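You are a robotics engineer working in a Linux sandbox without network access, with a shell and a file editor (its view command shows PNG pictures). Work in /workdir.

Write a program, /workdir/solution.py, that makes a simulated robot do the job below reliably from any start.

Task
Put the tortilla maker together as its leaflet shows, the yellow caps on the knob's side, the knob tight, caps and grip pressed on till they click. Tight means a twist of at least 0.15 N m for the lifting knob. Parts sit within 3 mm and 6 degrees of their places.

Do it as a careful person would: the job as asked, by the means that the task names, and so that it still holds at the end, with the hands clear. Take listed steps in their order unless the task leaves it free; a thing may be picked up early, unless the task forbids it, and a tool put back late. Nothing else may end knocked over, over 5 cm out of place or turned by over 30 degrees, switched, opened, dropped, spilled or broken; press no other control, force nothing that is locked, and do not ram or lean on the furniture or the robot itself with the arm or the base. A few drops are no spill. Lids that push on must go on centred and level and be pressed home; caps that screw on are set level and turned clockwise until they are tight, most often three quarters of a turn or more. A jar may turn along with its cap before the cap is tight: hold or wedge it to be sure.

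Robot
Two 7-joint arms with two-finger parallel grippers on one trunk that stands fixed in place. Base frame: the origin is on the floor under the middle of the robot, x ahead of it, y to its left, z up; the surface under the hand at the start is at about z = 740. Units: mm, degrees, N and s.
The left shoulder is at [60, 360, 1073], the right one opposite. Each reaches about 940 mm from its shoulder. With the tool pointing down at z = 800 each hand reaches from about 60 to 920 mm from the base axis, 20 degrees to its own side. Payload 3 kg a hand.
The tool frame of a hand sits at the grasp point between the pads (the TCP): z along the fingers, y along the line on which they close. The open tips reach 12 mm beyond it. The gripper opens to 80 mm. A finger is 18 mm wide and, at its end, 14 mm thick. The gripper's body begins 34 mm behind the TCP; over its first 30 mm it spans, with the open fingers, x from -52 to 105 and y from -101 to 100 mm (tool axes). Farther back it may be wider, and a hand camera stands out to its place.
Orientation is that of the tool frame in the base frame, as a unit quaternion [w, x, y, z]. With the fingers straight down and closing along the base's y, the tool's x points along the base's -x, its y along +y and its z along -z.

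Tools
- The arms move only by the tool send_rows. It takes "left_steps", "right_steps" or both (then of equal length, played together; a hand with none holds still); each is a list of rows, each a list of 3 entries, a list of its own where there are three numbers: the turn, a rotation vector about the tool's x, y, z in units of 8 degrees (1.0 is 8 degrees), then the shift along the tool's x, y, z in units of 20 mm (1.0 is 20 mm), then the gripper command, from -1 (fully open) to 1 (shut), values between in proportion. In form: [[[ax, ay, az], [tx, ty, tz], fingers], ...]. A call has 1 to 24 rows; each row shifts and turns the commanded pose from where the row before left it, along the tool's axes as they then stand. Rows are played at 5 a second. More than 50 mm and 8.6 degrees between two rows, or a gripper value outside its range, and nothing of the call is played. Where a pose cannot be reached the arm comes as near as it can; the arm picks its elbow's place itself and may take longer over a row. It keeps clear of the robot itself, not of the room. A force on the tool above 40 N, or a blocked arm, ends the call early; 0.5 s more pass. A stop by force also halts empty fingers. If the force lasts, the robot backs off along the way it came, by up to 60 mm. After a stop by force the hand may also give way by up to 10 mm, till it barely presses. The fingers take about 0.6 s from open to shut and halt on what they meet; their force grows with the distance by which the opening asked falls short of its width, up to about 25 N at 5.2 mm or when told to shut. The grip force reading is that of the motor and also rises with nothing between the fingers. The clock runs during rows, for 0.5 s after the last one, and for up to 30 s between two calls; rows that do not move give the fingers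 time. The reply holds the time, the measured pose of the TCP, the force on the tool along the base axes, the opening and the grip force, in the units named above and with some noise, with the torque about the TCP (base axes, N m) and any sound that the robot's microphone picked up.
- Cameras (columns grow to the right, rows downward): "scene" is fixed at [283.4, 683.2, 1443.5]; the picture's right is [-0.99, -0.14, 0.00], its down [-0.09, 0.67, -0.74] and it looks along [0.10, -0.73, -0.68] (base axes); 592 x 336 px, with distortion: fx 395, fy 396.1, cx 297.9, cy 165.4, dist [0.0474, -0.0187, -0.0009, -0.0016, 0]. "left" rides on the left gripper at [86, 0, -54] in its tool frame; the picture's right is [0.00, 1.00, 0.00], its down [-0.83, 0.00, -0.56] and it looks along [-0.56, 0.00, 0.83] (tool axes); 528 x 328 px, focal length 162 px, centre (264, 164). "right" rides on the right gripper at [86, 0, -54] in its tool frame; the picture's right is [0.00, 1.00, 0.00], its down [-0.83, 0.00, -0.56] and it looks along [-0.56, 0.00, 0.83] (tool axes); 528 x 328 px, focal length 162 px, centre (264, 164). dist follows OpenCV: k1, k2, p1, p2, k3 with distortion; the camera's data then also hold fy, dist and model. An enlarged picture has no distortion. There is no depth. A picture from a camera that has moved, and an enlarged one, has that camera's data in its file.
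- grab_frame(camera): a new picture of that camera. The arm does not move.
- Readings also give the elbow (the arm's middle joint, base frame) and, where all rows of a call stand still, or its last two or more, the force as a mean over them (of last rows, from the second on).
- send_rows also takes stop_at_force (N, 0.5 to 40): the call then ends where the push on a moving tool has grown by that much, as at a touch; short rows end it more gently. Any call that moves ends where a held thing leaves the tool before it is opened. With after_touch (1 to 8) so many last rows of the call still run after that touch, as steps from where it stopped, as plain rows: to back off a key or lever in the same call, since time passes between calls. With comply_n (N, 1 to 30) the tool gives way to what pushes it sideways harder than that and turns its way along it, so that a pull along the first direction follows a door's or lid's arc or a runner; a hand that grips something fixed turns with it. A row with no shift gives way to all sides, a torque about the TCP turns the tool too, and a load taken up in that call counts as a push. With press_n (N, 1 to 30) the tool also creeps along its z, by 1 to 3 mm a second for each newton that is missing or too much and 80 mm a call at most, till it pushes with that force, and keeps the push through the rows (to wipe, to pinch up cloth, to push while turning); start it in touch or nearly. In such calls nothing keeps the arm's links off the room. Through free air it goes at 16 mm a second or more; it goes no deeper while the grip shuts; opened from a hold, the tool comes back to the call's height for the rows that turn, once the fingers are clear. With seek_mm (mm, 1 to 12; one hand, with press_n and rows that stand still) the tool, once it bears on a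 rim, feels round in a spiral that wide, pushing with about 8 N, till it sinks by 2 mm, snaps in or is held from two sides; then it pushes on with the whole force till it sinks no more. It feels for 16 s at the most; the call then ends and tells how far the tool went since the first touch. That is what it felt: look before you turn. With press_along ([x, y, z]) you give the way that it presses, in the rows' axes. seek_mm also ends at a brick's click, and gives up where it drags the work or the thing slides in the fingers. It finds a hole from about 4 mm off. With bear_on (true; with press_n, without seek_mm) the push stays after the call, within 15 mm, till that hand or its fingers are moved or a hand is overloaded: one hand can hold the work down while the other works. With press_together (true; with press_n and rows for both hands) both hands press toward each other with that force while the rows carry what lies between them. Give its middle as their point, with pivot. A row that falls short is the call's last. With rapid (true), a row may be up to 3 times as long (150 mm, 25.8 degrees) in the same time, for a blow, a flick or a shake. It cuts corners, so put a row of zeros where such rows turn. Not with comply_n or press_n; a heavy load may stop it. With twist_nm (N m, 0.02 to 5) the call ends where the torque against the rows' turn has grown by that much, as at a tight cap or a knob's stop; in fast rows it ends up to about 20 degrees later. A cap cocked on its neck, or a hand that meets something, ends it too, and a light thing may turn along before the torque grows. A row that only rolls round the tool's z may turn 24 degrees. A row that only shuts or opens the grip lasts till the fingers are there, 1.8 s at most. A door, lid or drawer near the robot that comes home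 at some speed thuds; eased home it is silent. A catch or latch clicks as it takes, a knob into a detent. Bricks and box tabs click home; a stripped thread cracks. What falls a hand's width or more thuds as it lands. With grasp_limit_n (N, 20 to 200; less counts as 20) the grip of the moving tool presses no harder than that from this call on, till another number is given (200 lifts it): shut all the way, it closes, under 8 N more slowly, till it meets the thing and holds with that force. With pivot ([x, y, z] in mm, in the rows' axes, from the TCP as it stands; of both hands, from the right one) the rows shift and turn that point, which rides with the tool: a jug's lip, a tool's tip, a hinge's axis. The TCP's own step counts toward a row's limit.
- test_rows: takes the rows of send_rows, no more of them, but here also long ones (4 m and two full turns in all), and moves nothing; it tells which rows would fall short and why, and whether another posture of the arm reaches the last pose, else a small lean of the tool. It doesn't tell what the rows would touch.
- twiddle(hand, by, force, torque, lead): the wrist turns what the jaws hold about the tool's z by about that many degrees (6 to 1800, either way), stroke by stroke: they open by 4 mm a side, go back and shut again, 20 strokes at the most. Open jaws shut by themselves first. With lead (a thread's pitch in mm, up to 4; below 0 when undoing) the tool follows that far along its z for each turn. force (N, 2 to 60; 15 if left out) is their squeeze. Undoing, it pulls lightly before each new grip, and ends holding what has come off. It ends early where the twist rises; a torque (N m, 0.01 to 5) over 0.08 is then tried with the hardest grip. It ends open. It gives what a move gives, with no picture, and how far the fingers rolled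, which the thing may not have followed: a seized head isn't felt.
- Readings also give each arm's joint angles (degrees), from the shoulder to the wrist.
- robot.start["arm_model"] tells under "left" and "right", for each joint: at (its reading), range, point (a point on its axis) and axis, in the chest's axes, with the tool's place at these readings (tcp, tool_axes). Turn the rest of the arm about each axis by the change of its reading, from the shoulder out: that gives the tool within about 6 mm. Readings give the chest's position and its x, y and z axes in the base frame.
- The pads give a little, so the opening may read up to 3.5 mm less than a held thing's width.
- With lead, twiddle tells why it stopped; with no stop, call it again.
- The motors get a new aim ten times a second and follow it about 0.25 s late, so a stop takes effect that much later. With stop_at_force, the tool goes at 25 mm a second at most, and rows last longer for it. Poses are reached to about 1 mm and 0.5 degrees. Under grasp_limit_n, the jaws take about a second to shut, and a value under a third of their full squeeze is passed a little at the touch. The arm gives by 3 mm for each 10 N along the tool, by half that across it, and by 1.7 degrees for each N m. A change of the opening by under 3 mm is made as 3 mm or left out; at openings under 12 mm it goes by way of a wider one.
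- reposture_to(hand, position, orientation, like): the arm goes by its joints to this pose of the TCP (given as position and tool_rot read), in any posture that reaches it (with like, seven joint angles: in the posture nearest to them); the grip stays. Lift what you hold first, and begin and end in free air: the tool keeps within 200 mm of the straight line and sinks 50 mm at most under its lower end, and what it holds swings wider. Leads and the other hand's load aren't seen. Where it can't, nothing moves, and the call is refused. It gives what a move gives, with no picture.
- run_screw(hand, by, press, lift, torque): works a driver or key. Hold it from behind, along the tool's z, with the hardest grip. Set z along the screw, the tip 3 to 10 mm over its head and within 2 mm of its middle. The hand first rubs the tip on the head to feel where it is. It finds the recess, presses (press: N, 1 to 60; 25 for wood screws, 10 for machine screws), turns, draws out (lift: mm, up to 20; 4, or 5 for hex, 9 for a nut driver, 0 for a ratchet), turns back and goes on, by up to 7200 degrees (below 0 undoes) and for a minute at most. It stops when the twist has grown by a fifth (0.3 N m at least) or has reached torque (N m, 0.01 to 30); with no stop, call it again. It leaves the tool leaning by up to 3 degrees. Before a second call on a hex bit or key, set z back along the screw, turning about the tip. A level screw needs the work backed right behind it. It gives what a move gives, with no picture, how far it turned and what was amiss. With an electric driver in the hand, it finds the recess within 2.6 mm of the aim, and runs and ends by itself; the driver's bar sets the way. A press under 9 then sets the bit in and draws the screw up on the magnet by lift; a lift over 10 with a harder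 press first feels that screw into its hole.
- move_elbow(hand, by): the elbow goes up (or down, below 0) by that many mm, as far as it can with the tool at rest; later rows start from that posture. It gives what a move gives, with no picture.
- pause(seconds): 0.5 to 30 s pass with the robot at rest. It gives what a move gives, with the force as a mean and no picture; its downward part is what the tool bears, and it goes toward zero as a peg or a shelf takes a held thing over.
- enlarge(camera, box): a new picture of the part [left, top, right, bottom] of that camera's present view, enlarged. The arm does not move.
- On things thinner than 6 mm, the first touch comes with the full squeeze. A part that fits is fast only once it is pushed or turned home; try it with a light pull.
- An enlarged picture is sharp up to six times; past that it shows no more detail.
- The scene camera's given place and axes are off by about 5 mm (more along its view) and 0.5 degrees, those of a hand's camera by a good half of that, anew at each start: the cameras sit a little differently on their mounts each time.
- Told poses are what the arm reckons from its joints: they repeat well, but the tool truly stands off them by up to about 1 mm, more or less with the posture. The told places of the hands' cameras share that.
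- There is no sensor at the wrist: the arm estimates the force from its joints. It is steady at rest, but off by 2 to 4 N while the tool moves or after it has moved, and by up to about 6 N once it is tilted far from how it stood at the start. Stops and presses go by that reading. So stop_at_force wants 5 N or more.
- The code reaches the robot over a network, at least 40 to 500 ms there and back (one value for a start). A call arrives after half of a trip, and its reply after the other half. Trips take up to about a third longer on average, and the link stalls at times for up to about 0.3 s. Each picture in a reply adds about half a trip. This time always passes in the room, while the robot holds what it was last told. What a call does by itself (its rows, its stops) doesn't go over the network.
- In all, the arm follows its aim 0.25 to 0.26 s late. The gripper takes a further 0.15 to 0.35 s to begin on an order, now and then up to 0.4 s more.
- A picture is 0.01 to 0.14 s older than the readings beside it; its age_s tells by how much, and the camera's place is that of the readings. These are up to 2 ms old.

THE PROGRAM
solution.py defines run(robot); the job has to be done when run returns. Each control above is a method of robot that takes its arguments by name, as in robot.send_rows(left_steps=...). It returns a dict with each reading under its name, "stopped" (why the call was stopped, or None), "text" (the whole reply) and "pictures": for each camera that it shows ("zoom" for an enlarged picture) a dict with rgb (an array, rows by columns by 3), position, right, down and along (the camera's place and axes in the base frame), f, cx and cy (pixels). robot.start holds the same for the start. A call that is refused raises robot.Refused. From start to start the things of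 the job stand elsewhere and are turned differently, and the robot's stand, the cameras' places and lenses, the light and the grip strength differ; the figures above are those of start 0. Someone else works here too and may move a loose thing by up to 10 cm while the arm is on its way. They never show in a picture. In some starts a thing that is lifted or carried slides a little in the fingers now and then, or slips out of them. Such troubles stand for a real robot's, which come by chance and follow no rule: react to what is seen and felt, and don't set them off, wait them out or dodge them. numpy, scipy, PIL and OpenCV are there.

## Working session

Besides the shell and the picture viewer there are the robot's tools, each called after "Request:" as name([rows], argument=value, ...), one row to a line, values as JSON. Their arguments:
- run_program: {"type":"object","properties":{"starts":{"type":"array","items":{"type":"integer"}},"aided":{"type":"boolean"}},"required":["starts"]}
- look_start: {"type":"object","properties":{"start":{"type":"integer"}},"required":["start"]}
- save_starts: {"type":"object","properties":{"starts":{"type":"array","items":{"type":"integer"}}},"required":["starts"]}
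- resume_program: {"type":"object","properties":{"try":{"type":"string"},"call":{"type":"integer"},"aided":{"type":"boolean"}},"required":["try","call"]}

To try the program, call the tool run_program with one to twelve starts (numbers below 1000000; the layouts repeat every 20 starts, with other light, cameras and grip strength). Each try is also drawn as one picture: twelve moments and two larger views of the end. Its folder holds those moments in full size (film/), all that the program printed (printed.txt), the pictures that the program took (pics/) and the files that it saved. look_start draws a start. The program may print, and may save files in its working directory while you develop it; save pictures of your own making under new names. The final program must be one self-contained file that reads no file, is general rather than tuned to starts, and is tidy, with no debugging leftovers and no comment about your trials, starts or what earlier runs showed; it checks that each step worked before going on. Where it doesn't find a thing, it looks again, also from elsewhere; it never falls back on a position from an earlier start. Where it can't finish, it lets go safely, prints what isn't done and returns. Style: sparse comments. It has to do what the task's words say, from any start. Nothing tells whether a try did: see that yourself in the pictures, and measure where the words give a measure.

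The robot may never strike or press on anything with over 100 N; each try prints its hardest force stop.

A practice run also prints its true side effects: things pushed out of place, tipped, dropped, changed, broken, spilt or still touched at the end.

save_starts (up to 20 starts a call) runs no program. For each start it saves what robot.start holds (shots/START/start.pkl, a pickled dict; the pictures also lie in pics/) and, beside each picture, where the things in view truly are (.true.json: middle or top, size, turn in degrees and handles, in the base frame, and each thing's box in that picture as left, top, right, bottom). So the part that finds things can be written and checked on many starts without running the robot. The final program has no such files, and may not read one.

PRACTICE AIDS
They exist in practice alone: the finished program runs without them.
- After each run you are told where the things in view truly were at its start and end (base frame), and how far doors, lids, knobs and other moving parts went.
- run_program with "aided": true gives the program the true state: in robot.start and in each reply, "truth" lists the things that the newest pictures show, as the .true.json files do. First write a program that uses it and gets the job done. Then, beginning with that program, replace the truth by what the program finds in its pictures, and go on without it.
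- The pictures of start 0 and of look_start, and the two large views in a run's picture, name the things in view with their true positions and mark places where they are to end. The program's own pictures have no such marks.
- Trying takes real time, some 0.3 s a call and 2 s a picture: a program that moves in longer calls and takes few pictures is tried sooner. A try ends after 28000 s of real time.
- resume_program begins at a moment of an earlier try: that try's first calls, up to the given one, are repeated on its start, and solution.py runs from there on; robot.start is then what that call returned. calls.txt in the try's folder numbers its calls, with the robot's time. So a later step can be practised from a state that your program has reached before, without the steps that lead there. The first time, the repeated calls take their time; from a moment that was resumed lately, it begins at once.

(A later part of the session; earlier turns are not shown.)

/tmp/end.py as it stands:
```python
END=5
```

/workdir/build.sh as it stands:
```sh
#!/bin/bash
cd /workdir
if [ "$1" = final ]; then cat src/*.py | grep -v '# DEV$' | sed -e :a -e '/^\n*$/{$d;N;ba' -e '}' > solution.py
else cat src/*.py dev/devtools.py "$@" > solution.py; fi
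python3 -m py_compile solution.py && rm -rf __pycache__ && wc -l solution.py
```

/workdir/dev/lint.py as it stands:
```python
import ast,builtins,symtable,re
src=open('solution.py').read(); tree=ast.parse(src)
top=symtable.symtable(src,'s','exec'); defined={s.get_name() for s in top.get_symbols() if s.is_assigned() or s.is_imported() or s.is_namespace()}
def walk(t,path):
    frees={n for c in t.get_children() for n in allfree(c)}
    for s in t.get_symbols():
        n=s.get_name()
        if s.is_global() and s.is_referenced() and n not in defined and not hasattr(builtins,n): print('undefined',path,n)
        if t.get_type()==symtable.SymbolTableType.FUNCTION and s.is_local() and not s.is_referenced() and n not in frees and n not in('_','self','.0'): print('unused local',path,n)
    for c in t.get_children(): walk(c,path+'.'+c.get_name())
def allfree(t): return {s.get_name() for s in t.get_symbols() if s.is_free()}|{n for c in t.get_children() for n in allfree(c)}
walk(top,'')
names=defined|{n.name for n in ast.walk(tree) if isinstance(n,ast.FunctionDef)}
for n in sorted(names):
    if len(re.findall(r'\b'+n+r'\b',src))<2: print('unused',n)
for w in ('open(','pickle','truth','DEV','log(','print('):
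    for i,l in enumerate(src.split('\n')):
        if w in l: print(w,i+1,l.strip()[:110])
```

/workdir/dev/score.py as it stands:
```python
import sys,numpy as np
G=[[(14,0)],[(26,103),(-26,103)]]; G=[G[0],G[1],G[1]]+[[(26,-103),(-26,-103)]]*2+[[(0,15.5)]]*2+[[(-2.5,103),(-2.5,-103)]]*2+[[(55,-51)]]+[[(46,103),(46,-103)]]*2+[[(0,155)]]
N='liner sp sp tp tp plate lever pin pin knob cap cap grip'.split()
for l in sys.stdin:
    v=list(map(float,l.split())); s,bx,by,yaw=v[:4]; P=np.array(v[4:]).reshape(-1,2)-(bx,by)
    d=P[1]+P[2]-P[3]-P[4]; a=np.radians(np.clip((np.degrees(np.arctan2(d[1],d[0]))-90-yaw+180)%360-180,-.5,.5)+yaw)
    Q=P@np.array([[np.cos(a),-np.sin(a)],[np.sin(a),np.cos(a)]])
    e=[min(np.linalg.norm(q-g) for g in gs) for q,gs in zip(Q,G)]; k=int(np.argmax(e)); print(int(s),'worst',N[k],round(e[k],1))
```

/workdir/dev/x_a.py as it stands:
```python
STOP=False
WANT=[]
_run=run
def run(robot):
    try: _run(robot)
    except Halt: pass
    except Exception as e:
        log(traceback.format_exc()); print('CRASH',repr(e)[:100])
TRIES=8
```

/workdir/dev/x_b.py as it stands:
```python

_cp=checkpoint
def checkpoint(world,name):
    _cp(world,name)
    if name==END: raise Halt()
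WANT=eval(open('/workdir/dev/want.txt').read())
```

```bash
cd /workdir && echo "[('071_start288','f353',4)]" > dev/want.txt && echo "END=7" > /tmp/end.py && ./build.sh dev/x_a.py dev/x_b.py /tmp/end.py
```

```text
2538 solution.py
```

Request:
resume_program(try="071_start288", call=353)

```text
start 288: the program ran to its end; ended at 753 s after 211 calls; force stops 1, the hardest at 40 N; side effects: none; picture: runs/072_start288/film.png
truly, at the start (base frame, mm): tortilla maker base middle [746.0, -76.0, 752.0], turned -89.0 degrees; press liner middle [813.0, -342.0, 751.0], turned -90.0 degrees; short press post middle [560.0, -176.0, 773.0], turned 171.0 degrees; short press post middle [822.0, 328.0, 773.0], turned -142.0 degrees; tall press post middle [596.0, 301.0, 785.0], turned -58.0 degrees; tall press post middle [684.0, 141.0, 758.0], turned 3.0 degrees; pressing plate middle [832.0, 118.0, 762.0], turned -87.0 degrees; press lever middle [851.0, 273.0, 751.0], turned -91.0 degrees; hinge pin middle [624.0, -313.0, 755.0], turned 1.0 degrees; hinge pin middle [664.0, -312.0, 755.0], turned 1.0 degrees; lifting knob middle [922.0, -359.0, 754.0], turned 117.0 degrees; pin cap middle [624.0, -403.0, 755.0], turned 1.0 degrees; pin cap middle [664.0, -403.0, 755.0], turned 1.0 degrees; lever grip middle [705.0, -350.0, 759.0], turned 1.0 degrees; post holder middle [612.0, 134.0, 750.0], turned -98.0 degrees; pin rest middle [666.0, -351.0, 747.0], turned -89.0 degrees
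truly, at the end (base frame, mm): tortilla maker base middle [656.0, -75.0, 752.0], turned -89.0 degrees; press liner middle [657.0, -90.0, 771.0], turned -89.0 degrees; short press post middle [759.0, -100.0, 781.0], turned -89.0 degrees; short press post middle [759.0, -48.0, 781.0], turned 90.0 degrees; tall press post middle [553.0, -50.0, 793.0], turned -89.0 degrees; tall press post middle [553.0, -102.0, 793.0], turned 90.0 degrees; pressing plate middle [832.0, 118.0, 762.0], turned -87.0 degrees; press lever middle [849.0, 275.0, 751.0], turned -91.0 degrees; hinge pin middle [624.0, -313.0, 755.0], turned 1.0 degrees; hinge pin middle [664.0, -312.0, 755.0], turned 1.0 degrees; lifting knob middle [922.0, -359.0, 754.0], turned 117.0 degrees; pin cap middle [624.0, -403.0, 755.0], turned 1.0 degrees; pin cap middle [664.0, -403.0, 755.0], turned 1.0 degrees; lever grip middle [705.0, -350.0, 759.0], turned 1.0 degrees; post holder middle [612.0, 134.0, 750.0], turned -98.0 degrees; pin rest middle [666.0, -351.0, 747.0], turned -89.0 degrees
```

```bash
cd /workdir && grep "^\[" runs/072_start288/log.txt | cut -c1-200 | grep -v "align\|weak"; grep -n "40 N\|above" runs/072_start288/raw.txt | cut -c1-400 | head
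```

```text
[353 0s r0] CHECKPOINT 3
[405 511s r39] follow_base 0.87 0.39 0.04
[405 511s r43] found ['short post'] short post [775.23 229.45 763.43] 0.82
[405 511s r43] CHECKPOINT 4
[405 511s r62] take short post left [775.23 229.45 763.43] 50.97 [ 69.28  69.28 -69.28]
[410 540s r80] inspect short post [(1.0, 135), (0.45, 108)] [ 0.02 -0.42 -2.02] 0.84
[412 544s r82] advance [  0.26   6.83 -24.05] moved [  0.7   7.5 -24.1] left -0.24 [-0.1 -0.5 -0.2] False
[413 545s r83] closed 20.00 39.7 [ 0.  -0.4 -0.6]
[423 557s r108] advance [-0.  -0.  -7.5] moved [ 0.8 -0.6 -6.4] left 1.10 [-0.6 -1.1  2.4] False
[426 561s r118] take short post right [676.45  54.99 754.73] 16.33 [ 90.73 -90.73  52.38]
[431 577s r130] inspect short post [(0.98, 94), (0.76, 115)] [ 1.06  0.17 -0.29] 0.16
[433 581s r132] advance [ 12.5    0.05 -21.65] moved [ 13.2   0.2 -21.8] left -0.48 [ 1.3 -1.5 -2.1] False
[434 582s r134]   > send_rows stopped in row 1 (right hand): the force on the tool passed its limit at 40 N (the readings are from after the stop);  is now the 
[435 583s r135] closed 20.00 39.8 [ 1.5 -0.6 -0.9]
[447 601s r182] advance [-0.  -0.  -7.5] moved [ 0.3  0.1 -6.5] left 1.00 [-0.4 -0.5 -0.4] False
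[450 604s r188] take short post right [ 826.03 -269.92  772.02] 1.82 [127.28 127.28  -0.  ]
[456 614s r196] inspect short post [(0.98, 117), (0.42, 141)] [ 0.02 -0.1   0.48] 0.16
[458 617s r198] advance [  0.  -0. -25.] moved [  0.    0.1 -24.4] left 0.60 [ 0.3 -1.  -0.8] False
[459 618s r199] closed 20.00 39.6 [ 0.3 -1.1 -0.7]
[476 637s r241]   > send_rows stopped in row 12 (right hand): the force on the tool changed by as much as was asked;  now lies on the row's line, as far along a
[476 637s r241] advance [ -0.  -0. -23.] moved [  0.    0.6 -20.6] left 2.40 [ 0.4 -2.5  0.2] True
[482 641s r246] check short post 0.94 [ 0.19 -0.23 -0.37] [ 0.39 -0.04 -0.56]
[482 641s r246] CHECKPOINT 5
[482 641s r252] take tall post left [596.18 300.61 784.5 ] 1.65 [-180.    0.    0.]
[488 656s r263] inspect tall post [(0.9, 176), (0.46, 190)] [ 0.12 -0.    0.  ] 2.34
[490 660s r264] advance [  0.  -0. -25.] moved [ -0.2   0.1 -25.4] left -0.40 [-0.3 -0.2  1.6] False
[491 661s r265] closed 29.90 40.6 [-0.2 -0.3  1.8]
[507 677s r295]   > send_rows stopped in row 12 (left hand): the force on the tool changed by as much as was asked;  now lies on the row's line, as far along as
[507 677s r295] advance [ -0.  -0. -23.] moved [  0.2  -0.5 -20.5] left 2.50 [0.3 0.1 1.3] True
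[513 682s r300] check tall post 0.89 [ 1.82 -0.25 -0.89] [-0.14  1.78  0.45]
[513 682s r300] CHECKPOINT 6
[513 682s r309] take tall post left [683.88 137.15 757.43] 10.28 [  0. 120.   0.]
[517 694s r317] inspect tall post [(0.9, 148), (0.54, 148)] [ 0.06 -2.25 -0.53] 0.92
[519 697s r319] advance [ -6.37   0.62 -24.17] moved [ -7.2   0.6 -24.9] left -0.92 [ 0.7 -0.2  0.5] False
[520 698s r320] closed 29.90 40.0 [ 0.4 -0.3  0.2]
[529 712s r345] advance [-0.  -0.  -7.5] moved [ 0.4  0.  -6.8] left 0.70 [ 0.  -1.4  4.1] False
[532 716s r352] take tall post left [626.01 330.05 784.81] 2.49 [-127.28  127.28    0.  ]
[539 727s r361] inspect tall post [(0.89, 141), (0.48, 165)] [ 1.96  0.29 -0.31] 0.43
[541 731s r363] advance [  0.  -0. -25.] moved [  0.3   0.3 -24.7] left 0.30 [-1.  -0.7 -0.4] False
[542 732s r364] closed 20.00 39.8 [-0.9 -0.7 -0.6]
[558 748s r410]   > send_rows stopped in row 12 (left hand): the force on the tool changed by as much as was asked;  now lies on the row's line, as far along as
[558 748s r410] advance [ -0.  -0. -23.] moved [  0.6  -0.3 -19.4] left 3.60 [ 0.4 -0.4  2.5] True
[564 752s r416] check tall post 0.95 [-0.06  0.39  0.8 ] [ 0.1  -0.13 -0.34]
[564 752s r416] CHECKPOINT 7
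998:stops so far: 1, the hardest at 40 N
999:stopped in row 1 (right hand): the force on the tool passed its limit at 40 N (the readings are from after the stop); the commanded pose is now the measured one
1023:stops so far: 1, the hardest at 40 N
1045:stops so far: 1, the hardest at 40 N
1069:stops so far: 1, the hardest at 40 N
1093:stops so far: 1, the hardest at 40 N
1115:stops so far: 1, the hardest at 40 N
1136:stops so far: 1, the hardest at 40 N
1157:stops so far: 1, the hardest at 40 N
1179:stops so far: 1, the hardest at 40 N
```

```bash
cd /workdir && ./build.sh final && python3 dev/lint.py | grep -v "unused local"; cp solution.py dev/final_v5.py; grep -n "DEV\|log(\|SKIP" solution.py
```

```text
2397 solution.py
log( 427 return -np.diff(np.log(self.smooth + 3), axis=2)
log( 494 image = cv2.GaussianBlur(np.log(view.smooth + 25), (0, 0), max(sigma, 0.5))
print( 2383 print(f"Setback with {name}: {error}.")
print( 2392 print(f"Not done: {', '.join(step[0] for step in todo)}.")
print( 2397 print(f"The hands are not clear yet: {error}.")
427:        return -np.diff(np.log(self.smooth + 3), axis=2)
494:        image = cv2.GaussianBlur(np.log(view.smooth + 25), (0, 0), max(sigma, 0.5))
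```

Request:
run_program(starts=[310,311,312,313,314,315,316,317,318,319,326,328])

```text
start 310: the program ran to its end; ended at 772 s after 720 calls; force stops 0; side effects: none; picture: runs/073_start310/film.png
truly, at the start (base frame, mm): tortilla maker base middle [530.0, -171.0, 752.0], turned -94.0 degrees; press liner middle [620.0, -393.0, 751.0], turned 101.0 degrees; short press post middle [323.0, 11.0, 773.0], turned 37.0 degrees; short press post middle [322.0, 80.0, 773.0], turned 176.0 degrees; tall press post middle [328.0, -145.0, 785.0], turned -91.0 degrees; tall press post middle [347.0, -98.0, 785.0], turned -8.0 degrees; pressing plate middle [571.0, 45.0, 762.0], turned -81.0 degrees; press lever middle [574.0, 209.0, 751.0], turned -87.0 degrees; hinge pin middle [407.0, -352.0, 755.0], turned -1.0 degrees; hinge pin middle [447.0, -353.0, 755.0], turned -1.0 degrees; lifting knob middle [410.0, -549.0, 754.0], turned 168.0 degrees; pin cap middle [403.0, -443.0, 755.0], turned -2.0 degrees; pin cap middle [443.0, -444.0, 755.0], turned -2.0 degrees; lever grip middle [487.0, -393.0, 759.0], turned -2.0 degrees; pin rest middle [448.0, -392.0, 747.0], turned -92.0 degrees; tortilla maker leaflet middle [840.0, -32.0, 873.0], turned -86.0 degrees
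truly, at the end (base frame, mm): tortilla maker base middle [530.0, -171.0, 752.0], turned -94.0 degrees; press liner middle [620.0, -393.0, 751.0], turned 101.0 degrees; short press post middle [323.0, 11.0, 773.0], turned 37.0 degrees; short press post middle [322.0, 80.0, 773.0], turned 176.0 degrees; tall press post middle [328.0, -145.0, 785.0], turned -91.0 degrees; tall press post middle [347.0, -98.0, 785.0], turned -8.0 degrees; pressing plate middle [571.0, 45.0, 762.0], turned -81.0 degrees; press lever middle [574.0, 209.0, 751.0], turned -87.0 degrees; hinge pin middle [407.0, -352.0, 755.0], turned -1.0 degrees; hinge pin middle [447.0, -353.0, 755.0], turned -1.0 degrees; lifting knob middle [410.0, -549.0, 754.0], turned 168.0 degrees; pin cap middle [403.0, -443.0, 755.0], turned -2.0 degrees; pin cap middle [443.0, -444.0, 755.0], turned -2.0 degrees; lever grip middle [487.0, -393.0, 759.0], turned -2.0 degrees; red tape gun middle [505.0, 417.0, 769.0], turned 5.0 degrees
truly, parts that move: brown carton right bottom flap turns from 90 (shut) to 0 (open) degrees: -0 at the start, -0 to -0 on the way, -0 at the end; brown carton right wall turns from 90 (shut) to 0 (open) degrees: 2 at the start, 2 to 2 on the way, 2 at the end
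Setback with the liner: something has been moved.
Setback with the liner: something has been moved.
Setback with the liner: something has been moved.
Setback with the liner: something has been moved.
Setback with the liner: something has been moved.
Setback with the liner: something has been moved.
Setback with the liner: something has been moved.
Setback with the liner: something has been moved.
Setback with the liner: something has been moved.
Setback with the liner: something has been moved.
Setback with the liner: something has been moved.
Setback with the liner: something has been moved.
Not done: the liner, the first short post, drawing the base into reach, the second short post, the first tall post, the second tall post, drawing the base into reach, the plate, the plate's pin, the knob, straightening the plate, the lever, the lever's pin, the first cap, the second cap, the grip, straightening the lever.

start 311: the program ran to its end; ended at 1098 s after 919 calls; force stops 0; side effects: none; picture: runs/073_start311/film.png
truly, at the start (base frame, mm): tortilla maker base middle [550.0, -62.0, 752.0], turned -91.0 degrees; press liner middle [642.0, -289.0, 751.0], turned -91.0 degrees; short press post middle [385.0, -214.0, 773.0], turned 25.0 degrees; short press post middle [389.0, -147.0, 773.0], turned 31.0 degrees; tall press post middle [368.0, 217.0, 785.0], turned -119.0 degrees; tall press post middle [388.0, 302.0, 785.0], turned -149.0 degrees; pressing plate middle [634.0, 138.0, 762.0], turned -91.0 degrees; press lever middle [664.0, 275.0, 751.0], turned -79.0 degrees; hinge pin middle [436.0, -300.0, 755.0], turned 0.0 degrees; hinge pin middle [476.0, -301.0, 755.0], turned 0.0 degrees; lifting knob middle [371.0, -386.0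, 754.0], turned -142.0 degrees; pin cap middle [433.0, -391.0, 755.0], turned -1.0 degrees; pin cap middle [473.0, -391.0, 755.0], turned -1.0 degrees; lever grip middle [516.0, -340.0, 759.0], turned -1.0 degrees; pin rest middle [477.0, -339.0, 747.0], turned -91.0 degrees; post holder middle [430.0, 147.0, 750.0], turned -90.0 degrees
truly, at the end (base frame, mm): tortilla maker base middle [550.0, -63.0, 752.0], turned -90.0 degrees; press liner middle [549.0, -77.0, 771.0], turned -90.0 degrees; short press post middle [653.0, -38.0, 781.0], turned -90.0 degrees; short press post middle [652.0, -90.0, 781.0], turned -91.0 degrees; tall press post middle [447.0, -89.0, 793.0], turned 89.0 degrees; tall press post middle [447.0, -36.0, 793.0], turned -90.0 degrees; pressing plate middle [565.0, -63.0, 786.0], turned -91.0 degrees; press lever middle [565.0, -63.0, 820.0], turned -91.0 degrees; hinge pin middle [652.0, -61.0, 796.0], turned 179.0 degrees; hinge pin middle [447.0, -60.0, 820.0], turned 0.0 degrees; lifting knob middle [498.0, -117.0, 798.0], turned 110.0 degrees; pin cap middle [446.0, -108.0, 820.0], turned 179.0 degrees; pin cap middle [652.0, -109.0, 796.0], turned -1.0 degrees; lever grip middle [705.0, -65.0, 820.0], turned 89.0 degrees
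Setback with the second cap: the cap does not lie as it did.

start 312: the program ran to its end; ended at 1613 s after 1048 calls; force stops 0; side effects: none; picture: runs/073_start312/film.png
truly, at the start (base frame, mm): tortilla maker base middle [714.0, -121.0, 752.0], turned -101.0 degrees; press liner middle [733.0, -350.0, 751.0], turned -68.0 degrees; short press post middle [526.0, -25.0, 773.0], turned -130.0 degrees; short press post middle [659.0, 305.0, 773.0], turned -150.0 degrees; tall press post middle [595.0, 26.0, 785.0], turned 140.0 degrees; tall press post middle [512.0, 264.0, 755.0], turned 1.0 degrees; pressing plate middle [762.0, 123.0, 762.0], turned -92.0 degrees; press lever middle [748.0, 237.0, 751.0], turned -90.0 degrees; hinge pin middle [516.0, -313.0, 755.0], turned 0.0 degrees; hinge pin middle [556.0, -313.0, 755.0], turned 0.0 degrees; lifting knob middle [891.0, -438.0, 754.0], turned 46.0 degrees; pin cap middle [514.0, -403.0, 755.0], turned -1.0 degrees; pin cap middle [554.0, -404.0, 755.0], turned -1.0 degrees; lever grip middle [597.0, -352.0, 759.0], turned -1.0 degrees; post holder middle [535.0, 104.0, 750.0], turned -87.0 degrees; pin rest middle [558.0, -352.0, 747.0], turned -91.0 degrees
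truly, at the end (base frame, mm): tortilla maker base middle [631.0, -117.0, 752.0], turned -102.0 degrees; press liner middle [629.0, -131.0, 771.0], turned -102.0 degrees; short press post middle [726.0, -165.0, 781.0], turned -102.0 degrees; short press post middle [737.0, -114.0, 781.0], turned 78.0 degrees; tall press post middle [525.0, -121.0, 793.0], turned 78.0 degrees; tall press post middle [536.0, -70.0, 793.0], turned 78.0 degrees; pressing plate middle [646.0, -120.0, 786.0], turned -102.0 degrees; press lever middle [647.0, -121.0, 820.0], turned -102.0 degrees; hinge pin middle [732.0, -137.0, 796.0], turned -12.0 degrees; hinge pin middle [532.0, -92.0, 820.0], turned -12.0 degrees; lifting knob middle [570.0, -160.0, 798.0], turned 133.0 degrees; pin cap middle [521.0, -140.0, 820.0], turned -12.0 degrees; pin cap middle [722.0, -184.0, 796.0], turned 168.0 degrees; lever grip middle [784.0, -151.0, 820.0], turned 78.0 degrees
truly, parts that move: brown carton right bottom flap turns from 90 (shut) to 0 (open) degrees: -0 at the start, -0 to -0 on the way, -0 at the end
Setback with the second tall post: the tall post slipped out of the fingers.
Setback with the knob: the knob slipped out of the fingers.

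start 313: the program ran to its end; ended at 1038 s after 871 calls; force stops 0; side effects: none; picture: runs/073_start313/film.png
truly, at the start (base frame, mm): tortilla maker base middle [570.0, -109.0, 752.0], turned -86.0 degrees; press liner middle [672.0, -357.0, 751.0], turned -173.0 degrees; short press post middle [396.0, -201.0, 773.0], turned 90.0 degrees; short press post middle [363.0, 20.0, 773.0], turned 53.0 degrees; tall press post middle [370.0, 88.0, 785.0], turned 15.0 degrees; tall press post middle [454.0, 257.0, 785.0], turned 114.0 degrees; pressing plate middle [643.0, 108.0, 762.0], turned -90.0 degrees; press lever middle [635.0, 268.0, 751.0], turned -102.0 degrees; hinge pin middle [420.0, -311.0, 755.0], turned 4.0 degrees; hinge pin middle [460.0, -309.0, 755.0], turned 4.0 degrees; lifting knob middle [472.0, -515.0, 754.0], turned 169.0 degrees; pin cap middle [425.0, -402.0, 755.0], turned 4.0 degrees; pin cap middle [464.0, -399.0, 755.0], turned 4.0 degrees; lever grip middle [503.0, -344.0, 759.0], turned 4.0 degrees; post holder middle [430.0, 97.0, 750.0], turned -90.0 degrees; pin rest middle [464.0, -347.0, 747.0], turned -86.0 degrees
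truly, at the end (base frame, mm): tortilla maker base middle [571.0, -109.0, 752.0], turned -86.0 degrees; press liner middle [572.0, -122.0, 771.0], turned -85.0 degrees; short press post middle [672.0, -75.0, 781.0], turned 94.0 degrees; short press post middle [675.0, -127.0, 781.0], turned 94.0 degrees; tall press post middle [466.0, -90.0, 793.0], turned 94.0 degrees; tall press post middle [470.0, -142.0, 793.0], turned 94.0 degrees; pressing plate middle [587.0, -107.0, 786.0], turned -86.0 degrees; press lever middle [585.0, -108.0, 820.0], turned -86.0 degrees; hinge pin middle [674.0, -99.0, 796.0], turned -176.0 degrees; hinge pin middle [467.0, -113.0, 820.0], turned -176.0 degrees; lifting knob middle [525.0, -167.0, 798.0], turned -67.0 degrees; pin cap middle [677.0, -147.0, 796.0], turned -176.0 degrees; pin cap middle [471.0, -161.0, 820.0], turned 4.0 degrees; lever grip middle [725.0, -97.0, 820.0], turned 94.0 degrees

start 314: the program ran to its end; ended at 1133 s after 830 calls; force stops 0; side effects: none; picture: runs/073_start314/film.png
truly, at the start (base frame, mm): tortilla maker base middle [548.0, -140.0, 752.0], turned -88.0 degrees; press liner middle [698.0, -350.0, 751.0], turned -93.0 degrees; short press post middle [382.0, 64.0, 773.0], turned 56.0 degrees; short press post middle [345.0, 170.0, 773.0], turned 23.0 degrees; tall press post middle [466.0, -16.0, 785.0], turned -41.0 degrees; tall press post middle [377.0, -171.0, 785.0], turned 113.0 degrees; pressing plate middle [604.0, 89.0, 762.0], turned -92.0 degrees; press lever middle [602.0, 287.0, 751.0], turned -116.0 degrees; hinge pin middle [388.0, -342.0, 755.0], turned -4.0 degrees; hinge pin middle [428.0, -345.0, 755.0], turned -4.0 degrees;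 lifting knob middle [485.0, -533.0, 754.0], turned 45.0 degrees; pin cap middle [380.0, -432.0, 755.0], turned -4.0 degrees; pin cap middle [420.0, -435.0, 755.0], turned -4.0 degrees; lever grip middle [466.0, -386.0, 759.0], turned -4.0 degrees; post holder middle [430.0, 97.0, 750.0], turned -90.0 degrees; pin rest middle [427.0, -383.0, 747.0], turned -94.0 degrees
truly, at the end (base frame, mm): tortilla maker base middle [548.0, -140.0, 752.0], turned -88.0 degrees; press liner middle [548.0, -153.0, 771.0], turned -88.0 degrees; short press post middle [651.0, -163.0, 781.0], turned 91.0 degrees; short press post middle [650.0, -111.0, 781.0], turned -88.0 degrees; tall press post middle [446.0, -169.0, 793.0], turned 91.0 degrees; tall press post middle [444.0, -116.0, 793.0], turned 91.0 degrees; pressing plate middle [563.0, -139.0, 786.0], turned -89.0 degrees; press lever middle [563.0, -139.0, 820.0], turned -89.0 degrees; hinge pin middle [650.0, -135.0, 796.0], turned 1.0 degrees; hinge pin middle [445.0, -139.0, 820.0], turned 2.0 degrees; lifting knob middle [498.0, -195.0, 798.0], turned 174.0 degrees; pin cap middle [446.0, -188.0, 820.0], turned 2.0 degrees; pin cap middle [652.0, -183.0, 797.0], turned -178.0 degrees; lever grip middle [703.0, -135.0, 820.0], turned 91.0 degrees

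start 315: the program ran to its end; ended at 1487 s after 901 calls; force stops 0; side effects: none; picture: runs/073_start315/film.png
truly, at the start (base frame, mm): tortilla maker base middle [667.0, -90.0, 752.0], turned -89.0 degrees; press liner middle [731.0, -293.0, 751.0], turned -77.0 degrees; short press post middle [456.0, 80.0, 773.0], turned -67.0 degrees; short press post middle [586.0, 269.0, 773.0], turned -79.0 degrees; tall press post middle [473.0, -84.0, 785.0], turned 171.0 degrees; tall press post middle [488.0, -15.0, 785.0], turned -4.0 degrees; pressing plate middle [740.0, 118.0, 762.0], turned -99.0 degrees; press lever middle [792.0, 301.0, 751.0], turned -83.0 degrees; hinge pin middle [479.0, -281.0, 755.0], turned 12.0 degrees; hinge pin middle [518.0, -273.0, 755.0], turned 12.0 degrees; lifting knob middle [668.0, -440.0, 754.0], turned -163.0 degrees; pin cap middle [495.0, -370.0, 755.0], turned 11.0 degrees; pin cap middle [535.0, -362.0, 755.0], turned 11.0 degrees; lever grip middle [566.0, -303.0, 759.0], turned 11.0 degrees; pin rest middle [528.0, -310.0, 747.0], turned -79.0 degrees; post holder middle [530.0, 147.0, 750.0], turned -90.0 degrees
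truly, at the end (base frame, mm): tortilla maker base middle [639.0, -93.0, 752.0], turned -87.0 degrees; press liner middle [640.0, -107.0, 771.0], turned -87.0 degrees; short press post middle [740.0, -63.0, 781.0], turned -87.0 degrees; short press post middle [743.0, -115.0, 781.0], turned 92.0 degrees; tall press post middle [535.0, -72.0, 793.0], turned -88.0 degrees; tall press post middle [537.0, -124.0, 793.0], turned -87.0 degrees; pressing plate middle [654.0, -92.0, 786.0], turned -88.0 degrees; press lever middle [654.0, -93.0, 820.0], turned -87.0 degrees; hinge pin middle [741.0, -86.0, 796.0], turned 3.0 degrees; hinge pin middle [536.0, -96.0, 820.0], turned -177.0 degrees; lifting knob middle [591.0, -150.0, 798.0], turned -78.0 degrees; pin cap middle [538.0, -144.0, 820.0], turned 3.0 degrees; pin cap middle [744.0, -135.0, 796.0], turned -177.0 degrees; lever grip middle [793.0, -86.0, 820.0], turned 93.0 degrees

start 316: the program ran to its end; ended at 1347 s after 1064 calls; force stops 0; side effects: none; picture: runs/073_start316/film.png
truly, at the start (base frame, mm): tortilla maker base middle [670.0, -78.0, 752.0], turned -90.0 degrees; press liner middle [734.0, -387.0, 751.0], turned -175.0 degrees; short press post middle [612.0, 78.0, 750.0], turned 17.0 degrees; short press post middle [475.0, 46.0, 773.0], turned 124.0 degrees; tall press post middle [491.0, 162.0, 785.0], turned 133.0 degrees; tall press post middle [510.0, -48.0, 785.0], turned 100.0 degrees; pressing plate middle [754.0, 117.0, 762.0], turned -89.0 degrees; press lever middle [769.0, 304.0, 751.0], turned -115.0 degrees; hinge pin middle [517.0, -250.0, 755.0], turned 4.0 degrees; hinge pin middle [557.0, -247.0, 755.0], turned 4.0 degrees; lifting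 knob middle [475.0, -481.0, 754.0], turned 32.0 degrees; pin cap middle [522.0, -340.0, 755.0], turned 4.0 degrees; pin cap middle [562.0, -337.0, 755.0], turned 4.0 degrees; lever grip middle [601.0, -283.0, 759.0], turned 4.0 degrees; pin rest middle [562.0, -285.0, 747.0], turned -86.0 degrees; post holder middle [552.0, 133.0, 750.0], turned -88.0 degrees
truly, at the end (base frame, mm): tortilla maker base middle [636.0, -78.0, 752.0], turned -89.0 degrees; press liner middle [636.0, -91.0, 771.0], turned -89.0 degrees; short press post middle [739.0, -103.0, 781.0], turned -89.0 degrees; short press post middle [738.0, -51.0, 781.0], turned 91.0 degrees; tall press post middle [533.0, -106.0, 793.0], turned 91.0 degrees; tall press post middle [533.0, -53.0, 793.0], turned 91.0 degrees; pressing plate middle [651.0, -77.0, 786.0], turned -89.0 degrees; press lever middle [651.0, -78.0, 820.0], turned -89.0 degrees; hinge pin middle [738.0, -74.0, 796.0], turned 1.0 degrees; hinge pin middle [533.0, -77.0, 820.0], turned 1.0 degrees; lifting knob middle [586.0, -133.0, 798.0], turned 150.0 degrees; pin cap middle [533.0, -126.0, 820.0], turned 1.0 degrees; pin cap middle [739.0, -123.0, 796.0], turned -179.0 degrees; lever grip middle [791.0, -75.0, 820.0], turned 91.0 degrees
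Setback with the liner: the liner is not in its place.
Setback with the lever's pin: the pin slipped out of the fingers.

start 317: the program ran to its end; ended at 1653 s after 1173 calls; force stops 0; side effects: none; picture: runs/073_start317/film.png
truly, at the start (base frame, mm): tortilla maker base middle [396.0, -76.0, 752.0], turned -95.0 degrees; press liner middle [536.0, -383.0, 751.0], turned -105.0 degrees; short press post middle [579.0, -72.0, 773.0], turned -95.0 degrees; short press post middle [205.0, 260.0, 773.0], turned -98.0 degrees; tall press post middle [217.0, 41.0, 785.0], turned -59.0 degrees; tall press post middle [601.0, 356.0, 785.0], turned -47.0 degrees; pressing plate middle [497.0, 154.0, 762.0], turned -98.0 degrees; press lever middle [331.0, 324.0, 751.0], turned -89.0 degrees; hinge pin middle [293.0, -265.0, 755.0], turned -7.0 degrees; hinge pin middle [333.0, -270.0, 755.0], turned -7.0 degrees; lifting knob middle [230.0, -164.0, 754.0], turned 155.0 degrees; pin cap middle [281.0, -355.0, 755.0], turned -7.0 degrees; pin cap middle [321.0, -360.0, 755.0], turned -7.0 degrees; lever grip middle [369.0, -313.0, 759.0], turned -7.0 degrees; tortilla maker leaflet middle [743.0, -33.0, 873.0], turned -89.0 degrees; post holder middle [280.0, 147.0, 750.0], turned -90.0 degrees
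truly, at the end (base frame, mm): tortilla maker base middle [397.0, -77.0, 752.0], turned -95.0 degrees; press liner middle [396.0, -91.0, 771.0], turned -95.0 degrees; short press post middle [501.0, -60.0, 781.0], turned -95.0 degrees; short press post middle [497.0, -112.0, 781.0], turned -95.0 degrees; tall press post middle [292.0, -95.0, 793.0], turned -95.0 degrees; tall press post middle [296.0, -43.0, 793.0], turned 85.0 degrees; pressing plate middle [412.0, -79.0, 786.0], turned -95.0 degrees; press lever middle [412.0, -79.0, 820.0], turned -95.0 degrees; hinge pin middle [294.0, -66.0, 820.0], turned -5.0 degrees; hinge pin middle [499.0, -83.0, 796.0], turned -5.0 degrees; lifting knob middle [341.0, -128.0, 798.0], turned 105.0 degrees; pin cap middle [495.0, -132.0, 796.0], turned -5.0 degrees; pin cap middle [290.0, -114.0, 820.0], turned 175.0 degrees; lever grip middle [551.0, -90.0, 820.0], turned 86.0 degrees
Setback with the second short post: the fingers missed the short post.
Setback with the lever: the lever slipped out of the fingers.
Setback with the lever's pin: the pin slipped out of the fingers.

start 318: the program ran to its end; ended at 1370 s after 962 calls; force stops 0; side effects: none; picture: runs/073_start318/film.png
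truly, at the start (base frame, mm): tortilla maker base middle [631.0, -56.0, 752.0], turned 92.0 degrees; press liner middle [741.0, -256.0, 751.0], turned -82.0 degrees; short press post middle [465.0, 102.0, 773.0], turned -131.0 degrees; short press post middle [775.0, 356.0, 773.0], turned 178.0 degrees; tall press post middle [807.0, -114.0, 785.0], turned -144.0 degrees; tall press post middle [472.0, 225.0, 785.0], turned 157.0 degrees; pressing plate middle [691.0, 166.0, 762.0], turned -94.0 degrees; press lever middle [698.0, 287.0, 751.0], turned -90.0 degrees; hinge pin middle [516.0, -245.0, 755.0], turned 9.0 degrees; hinge pin middle [555.0, -240.0, 755.0], turned 9.0 degrees; lifting knob middle [686.0, -414.0, 754.0], turned -32.0 degrees; pin cap middle [527.0, -335.0, 755.0], turned 8.0 degrees; pin cap middle [567.0, -330.0, 755.0], turned 8.0 degrees; lever grip middle [602.0, -272.0, 759.0], turned 8.0 degrees; pin rest middle [563.0, -278.0, 747.0], turned -82.0 degrees; post holder middle [530.0, 147.0, 750.0], turned -90.0 degrees
truly, at the end (base frame, mm): tortilla maker base middle [630.0, -56.0, 752.0], turned 92.0 degrees; press liner middle [629.0, -42.0, 771.0], turned 92.0 degrees; short press post middle [528.0, -85.0, 781.0], turned -88.0 degrees; short press post middle [527.0, -33.0, 781.0], turned 92.0 degrees; tall press post middle [734.0, -78.0, 793.0], turned -88.0 degrees; tall press post middle [732.0, -26.0, 793.0], turned 92.0 degrees; pressing plate middle [614.0, -57.0, 786.0], turned 92.0 degrees; press lever middle [615.0, -57.0, 820.0], turned 92.0 degrees; hinge pin middle [528.0, -62.0, 796.0], turned 2.0 degrees; hinge pin middle [733.0, -55.0, 820.0], turned 2.0 degrees; lifting knob middle [678.0, 0.0, 798.0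], turned 50.0 degrees; pin cap middle [526.0, -13.0, 796.0], turned 2.0 degrees; pin cap middle [732.0, -6.0, 820.0], turned 2.0 degrees; lever grip middle [476.0, -62.0, 820.0], turned 92.0 degrees

start 319: the program ran to its end; ended at 1223 s after 993 calls; force stops 0; side effects: none; picture: runs/073_start319/film.png
truly, at the start (base frame, mm): tortilla maker base middle [469.0, -113.0, 752.0], turned -92.0 degrees; press liner middle [649.0, -465.0, 751.0], turned -51.0 degrees; short press post middle [283.0, -45.0, 773.0], turned 99.0 degrees; short press post middle [516.0, 310.0, 773.0], turned -111.0 degrees; tall press post middle [297.0, -90.0, 785.0], turned -144.0 degrees; tall press post middle [502.0, 356.0, 785.0], turned 180.0 degrees; pressing plate middle [527.0, 113.0, 762.0], turned -82.0 degrees; press lever middle [508.0, 240.0, 751.0], turned -89.0 degrees; hinge pin middle [304.0, -316.0, 755.0], turned 3.0 degrees; hinge pin middle [344.0, -315.0, 755.0], turned 3.0 degrees; pin cap middle [307.0, -407.0, 755.0], turned 2.0 degrees; pin cap middle [347.0, -405.0, 755.0], turned 2.0 degrees; lever grip middle [387.0, -351.0, 759.0], turned 2.0 degrees; tortilla maker leaflet middle [768.0, -36.0, 873.0], turned -91.0 degrees; post holder middle [330.0, 97.0, 750.0], turned -90.0 degrees; pin rest middle [348.0, -353.0, 747.0], turned -88.0 degrees
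truly, at the end (base frame, mm): tortilla maker base middle [468.0, -112.0, 752.0], turned -92.0 degrees; press liner middle [467.0, -126.0, 771.0], turned -92.0 degrees; short press post middle [570.0, -142.0, 781.0], turned 88.0 degrees; short press post middle [572.0, -90.0, 781.0], turned -92.0 degrees; tall press post middle [365.0, -135.0, 793.0], turned 88.0 degrees; tall press post middle [366.0, -82.0, 793.0], turned 88.0 degrees; pressing plate middle [485.0, -113.0, 786.0], turned -92.0 degrees; press lever middle [483.0, -112.0, 820.0], turned -92.0 degrees; hinge pin middle [572.0, -113.0, 796.0], turned -2.0 degrees; hinge pin middle [365.0, -106.0, 820.0], turned 178.0 degrees; lifting knob middle [417.0, -165.0, 798.0], turned 1.0 degrees; pin cap middle [364.0, -154.0, 820.0], turned 178.0 degrees; pin cap middle [570.0, -162.0, 797.0], turned 179.0 degrees; lever grip middle [623.0, -117.0, 820.0], turned 88.0 degrees; red tape gun middle [455.0, 467.0, 769.0], turned 5.0 degrees
truly, parts that move: brown carton right top flap turns from 90 (shut) to 0 (open) degrees: -0 at the start, -0 to -0 on the way, -0 at the end
Setback with the lever: something has been moved.

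start 326: the program ran to its end; ended at 1508 s after 965 calls; force stops 0; side effects: none; picture: runs/073_start326/film.png
truly, at the start (base frame, mm): tortilla maker base middle [509.0, -61.0, 752.0], turned 89.0 degrees; press liner middle [643.0, -317.0, 751.0], turned -93.0 degrees; short press post middle [429.0, 328.0, 773.0], turned -139.0 degrees; short press post middle [500.0, 248.0, 755.0], turned 94.0 degrees; tall press post middle [374.0, 133.0, 785.0], turned -174.0 degrees; tall press post middle [630.0, 349.0, 785.0], turned -38.0 degrees; pressing plate middle [622.0, 139.0, 762.0], turned -101.0 degrees; press lever middle [608.0, 280.0, 751.0], turned -86.0 degrees; hinge pin middle [410.0, -298.0, 755.0], turned -3.0 degrees; hinge pin middle [450.0, -300.0, 755.0], turned -3.0 degrees; lifting knob middle [721.0, -453.0, 754.0], turned 81.0 degrees; pin cap middle [404.0, -388.0, 755.0], turned -4.0 degrees; pin cap middle [444.0, -391.0, 755.0], turned -4.0 degrees; lever grip middle [489.0, -341.0, 759.0], turned -3.0 degrees; post holder middle [430.0, 147.0, 750.0], turned -90.0 degrees; pin rest middle [450.0, -339.0, 747.0], turned -93.0 degrees
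truly, at the end (base frame, mm): tortilla maker base middle [509.0, -61.0, 752.0], turned 89.0 degrees; press liner middle [509.0, -48.0, 771.0], turned 89.0 degrees; short press post middle [406.0, -33.0, 781.0], turned -91.0 degrees; short press post middle [405.0, -85.0, 781.0], turned -91.0 degrees; tall press post middle [611.0, -88.0, 793.0], turned 89.0 degrees; tall press post middle [612.0, -36.0, 793.0], turned -90.0 degrees; pressing plate middle [492.0, -60.0, 786.0], turned 89.0 degrees; press lever middle [493.0, -60.0, 820.0], turned 90.0 degrees; hinge pin middle [405.0, -61.0, 796.0], turned 179.0 degrees; hinge pin middle [612.0, -65.0, 820.0], turned 1.0 degrees; lifting knob middle [559.0, -6.0, 798.0], turned -10.0 degrees; pin cap middle [612.0, -16.0, 820.0], turned 0.0 degrees; pin cap middle [406.0, -13.0, 796.0], turned -1.0 degrees; lever grip middle [353.0, -59.0, 820.0], turned 89.0 degrees

start 328: the program ran to its end; ended at 1891 s after 1322 calls; force stops 0; side effects: none; picture: runs/073_start328/film.png
truly, at the start (base frame, mm): tortilla maker base middle [746.0, -76.0, 752.0], turned -89.0 degrees; press liner middle [813.0, -342.0, 751.0], turned -90.0 degrees; short press post middle [560.0, -176.0, 773.0], turned 171.0 degrees; short press post middle [822.0, 328.0, 773.0], turned -142.0 degrees; tall press post middle [596.0, 301.0, 785.0], turned -58.0 degrees; tall press post middle [685.0, 142.0, 758.0], turned 3.0 degrees; pressing plate middle [832.0, 118.0, 762.0], turned -87.0 degrees; press lever middle [851.0, 273.0, 751.0], turned -91.0 degrees; hinge pin middle [624.0, -313.0, 755.0], turned 1.0 degrees; hinge pin middle [664.0, -312.0, 755.0], turned 1.0 degrees; lifting knob middle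 [922.0, -359.0, 754.0], turned 117.0 degrees; pin cap middle [624.0, -403.0, 755.0], turned 1.0 degrees; pin cap middle [664.0, -403.0, 755.0], turned 1.0 degrees; lever grip middle [705.0, -350.0, 759.0], turned 1.0 degrees; post holder middle [612.0, 134.0, 750.0], turned -98.0 degrees; pin rest middle [666.0, -351.0, 747.0], turned -89.0 degrees
truly, at the end (base frame, mm): tortilla maker base middle [656.0, -76.0, 752.0], turned -90.0 degrees; press liner middle [657.0, -90.0, 771.0], turned -90.0 degrees; short press post middle [759.0, -102.0, 781.0], turned -90.0 degrees; short press post middle [759.0, -50.0, 781.0], turned -90.0 degrees; tall press post middle [553.0, -51.0, 793.0], turned 90.0 degrees; tall press post middle [553.0, -103.0, 793.0], turned 90.0 degrees; pressing plate middle [671.0, -77.0, 786.0], turned -90.0 degrees; press lever middle [671.0, -76.0, 820.0], turned -90.0 degrees; hinge pin middle [553.0, -74.0, 820.0], turned 0.0 degrees; hinge pin middle [759.0, -73.0, 796.0], turned 0.0 degrees; lifting knob middle [606.0, -132.0, 798.0], turned -134.0 degrees; pin cap middle [759.0, -122.0, 796.0], turned -180.0 degrees; pin cap middle [553.0, -123.0, 820.0], turned 0.0 degrees; lever grip middle [811.0, -75.0, 820.0], turned 90.0 degrees
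Setback with the second short post: the short post slipped out of the fingers.
Setback with the second short post: the left arm did not arrive (None).
Setback with the second short post: the left arm did not arrive (None).
Setback with the second short post: the left arm did not arrive (None).
Setback with the second short post: the left arm did not arrive (None).
Setback with the second short post: the left arm did not arrive (None).
Setback with the second short post: the left arm did not arrive (None).
Setback with the second short post: the left arm did not arrive (None).
```

```bash
cd /workdir && cmp solution.py dev/final_v5.py && python3 dev/score.py <<'E'
311 550 -63 -90.4 549 -77 653 -38 652 -90 447 -89 447 -36 565 -63 565 -63 652 -61 447 -60 498 -117 446 -108 652 -109 705 -65
312 631 -117 -102 629 -131 726 -165 737 -114 525 -121 536 -70 646 -120 647 -121 732 -137 532 -92 570 -160 521 -140 722 -184 784 -151
313 571 -109 -86 572 -122 672 -75 675 -127 466 -90 470 -142 587 -107 585 -108 674 -99 467 -113 525 -167 677 -147 471 -161 725 -97
314 548 -140 -88.5 548 -153 651 -163 650 -111 446 -169 444 -116 563 -139 563 -139 650 -135 445 -139 498 -195 446 -188 652 -183 703 -135
315 639 -93 -87.4 640 -107 740 -63 743 -115 535 -72 537 -124 654 -92 654 -93 741 -86 536 -96 591 -150 538 -144 744 -135 793 -86
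316 636 -78 -89 636 -91 739 -103 738 -51 533 -106 533 -53 651 -77 651 -78 738 -74 533 -77 586 -133 533 -126 739 -123 791 -75
317 397 -77 -95 396 -91 501 -60 497 -112 292 -95 296 -43 412 -79 412 -79 294 -66 499 -83 341 -128 495 -132 290 -114 551 -90
318 630 -56 92 629 -42 528 -85 527 -33 734 -78 732 -26 614 -57 615 -57 528 -62 733 -55 678 0 526 -13 732 -6 476 -62
319 468 -112 -92 467 -126 570 -142 572 -90 365 -135 366 -82 485 -113 483 -112 572 -113 365 -106 417 -165 364 -154 570 -162 623 -117
326 509 -61 89.3 509 -48 406 -33 405 -85 611 -88 612 -36 492 -60 493 -60 405 -61 612 -65 559 -6 612 -16 406 -13 353 -59
328 656 -76 -90 657 -90 759 -102 759 -50 553 -51 553 -103 671 -77 671 -76 553 -74 759 -73 606 -132 759 -122 553 -123 811 -75
E
ls runs/073_start310; ls runs/073_start310/pics | wc -l; sed -n 80,105p runs/073_start310/calls.txt
```

```text
311 worst pin 1.0
312 worst grip 1.8
313 worst cap 1.5
314 worst knob 1.4
315 worst pin 1.0
316 worst grip 1.1
317 worst cap 1.1
318 worst knob 1.3
319 worst knob 2.0
326 worst knob 1.9
328 worst plate 1.2
calls.txt
film
film.png
pics
printed.txt
solution.py
838
80 77.7 s enlarge
81 80.4 s reposture_to
82 81.2 s send_rows
83 81.3 s enlarge
84 83.4 s reposture_to
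85 84.2 s send_rows
86 84.3 s enlarge
87 86.3 s reposture_to
88 87.2 s send_rows
89 87.2 s enlarge
90 89.5 s reposture_to
91 90.3 s send_rows
92 90.4 s enlarge
93 92.9 s reposture_to
94 93.7 s send_rows
95 93.8 s enlarge
96 97.5 s reposture_to
97 128.5 s send_rows
98 131.3 s reposture_to
99 132.2 s send_rows
100 132.2 s enlarge
101 133.1 s send_rows
102 133.9 s send_rows
103 136.9 s reposture_to
104 138.7 s reposture_to
105 139.5 s send_rows
```

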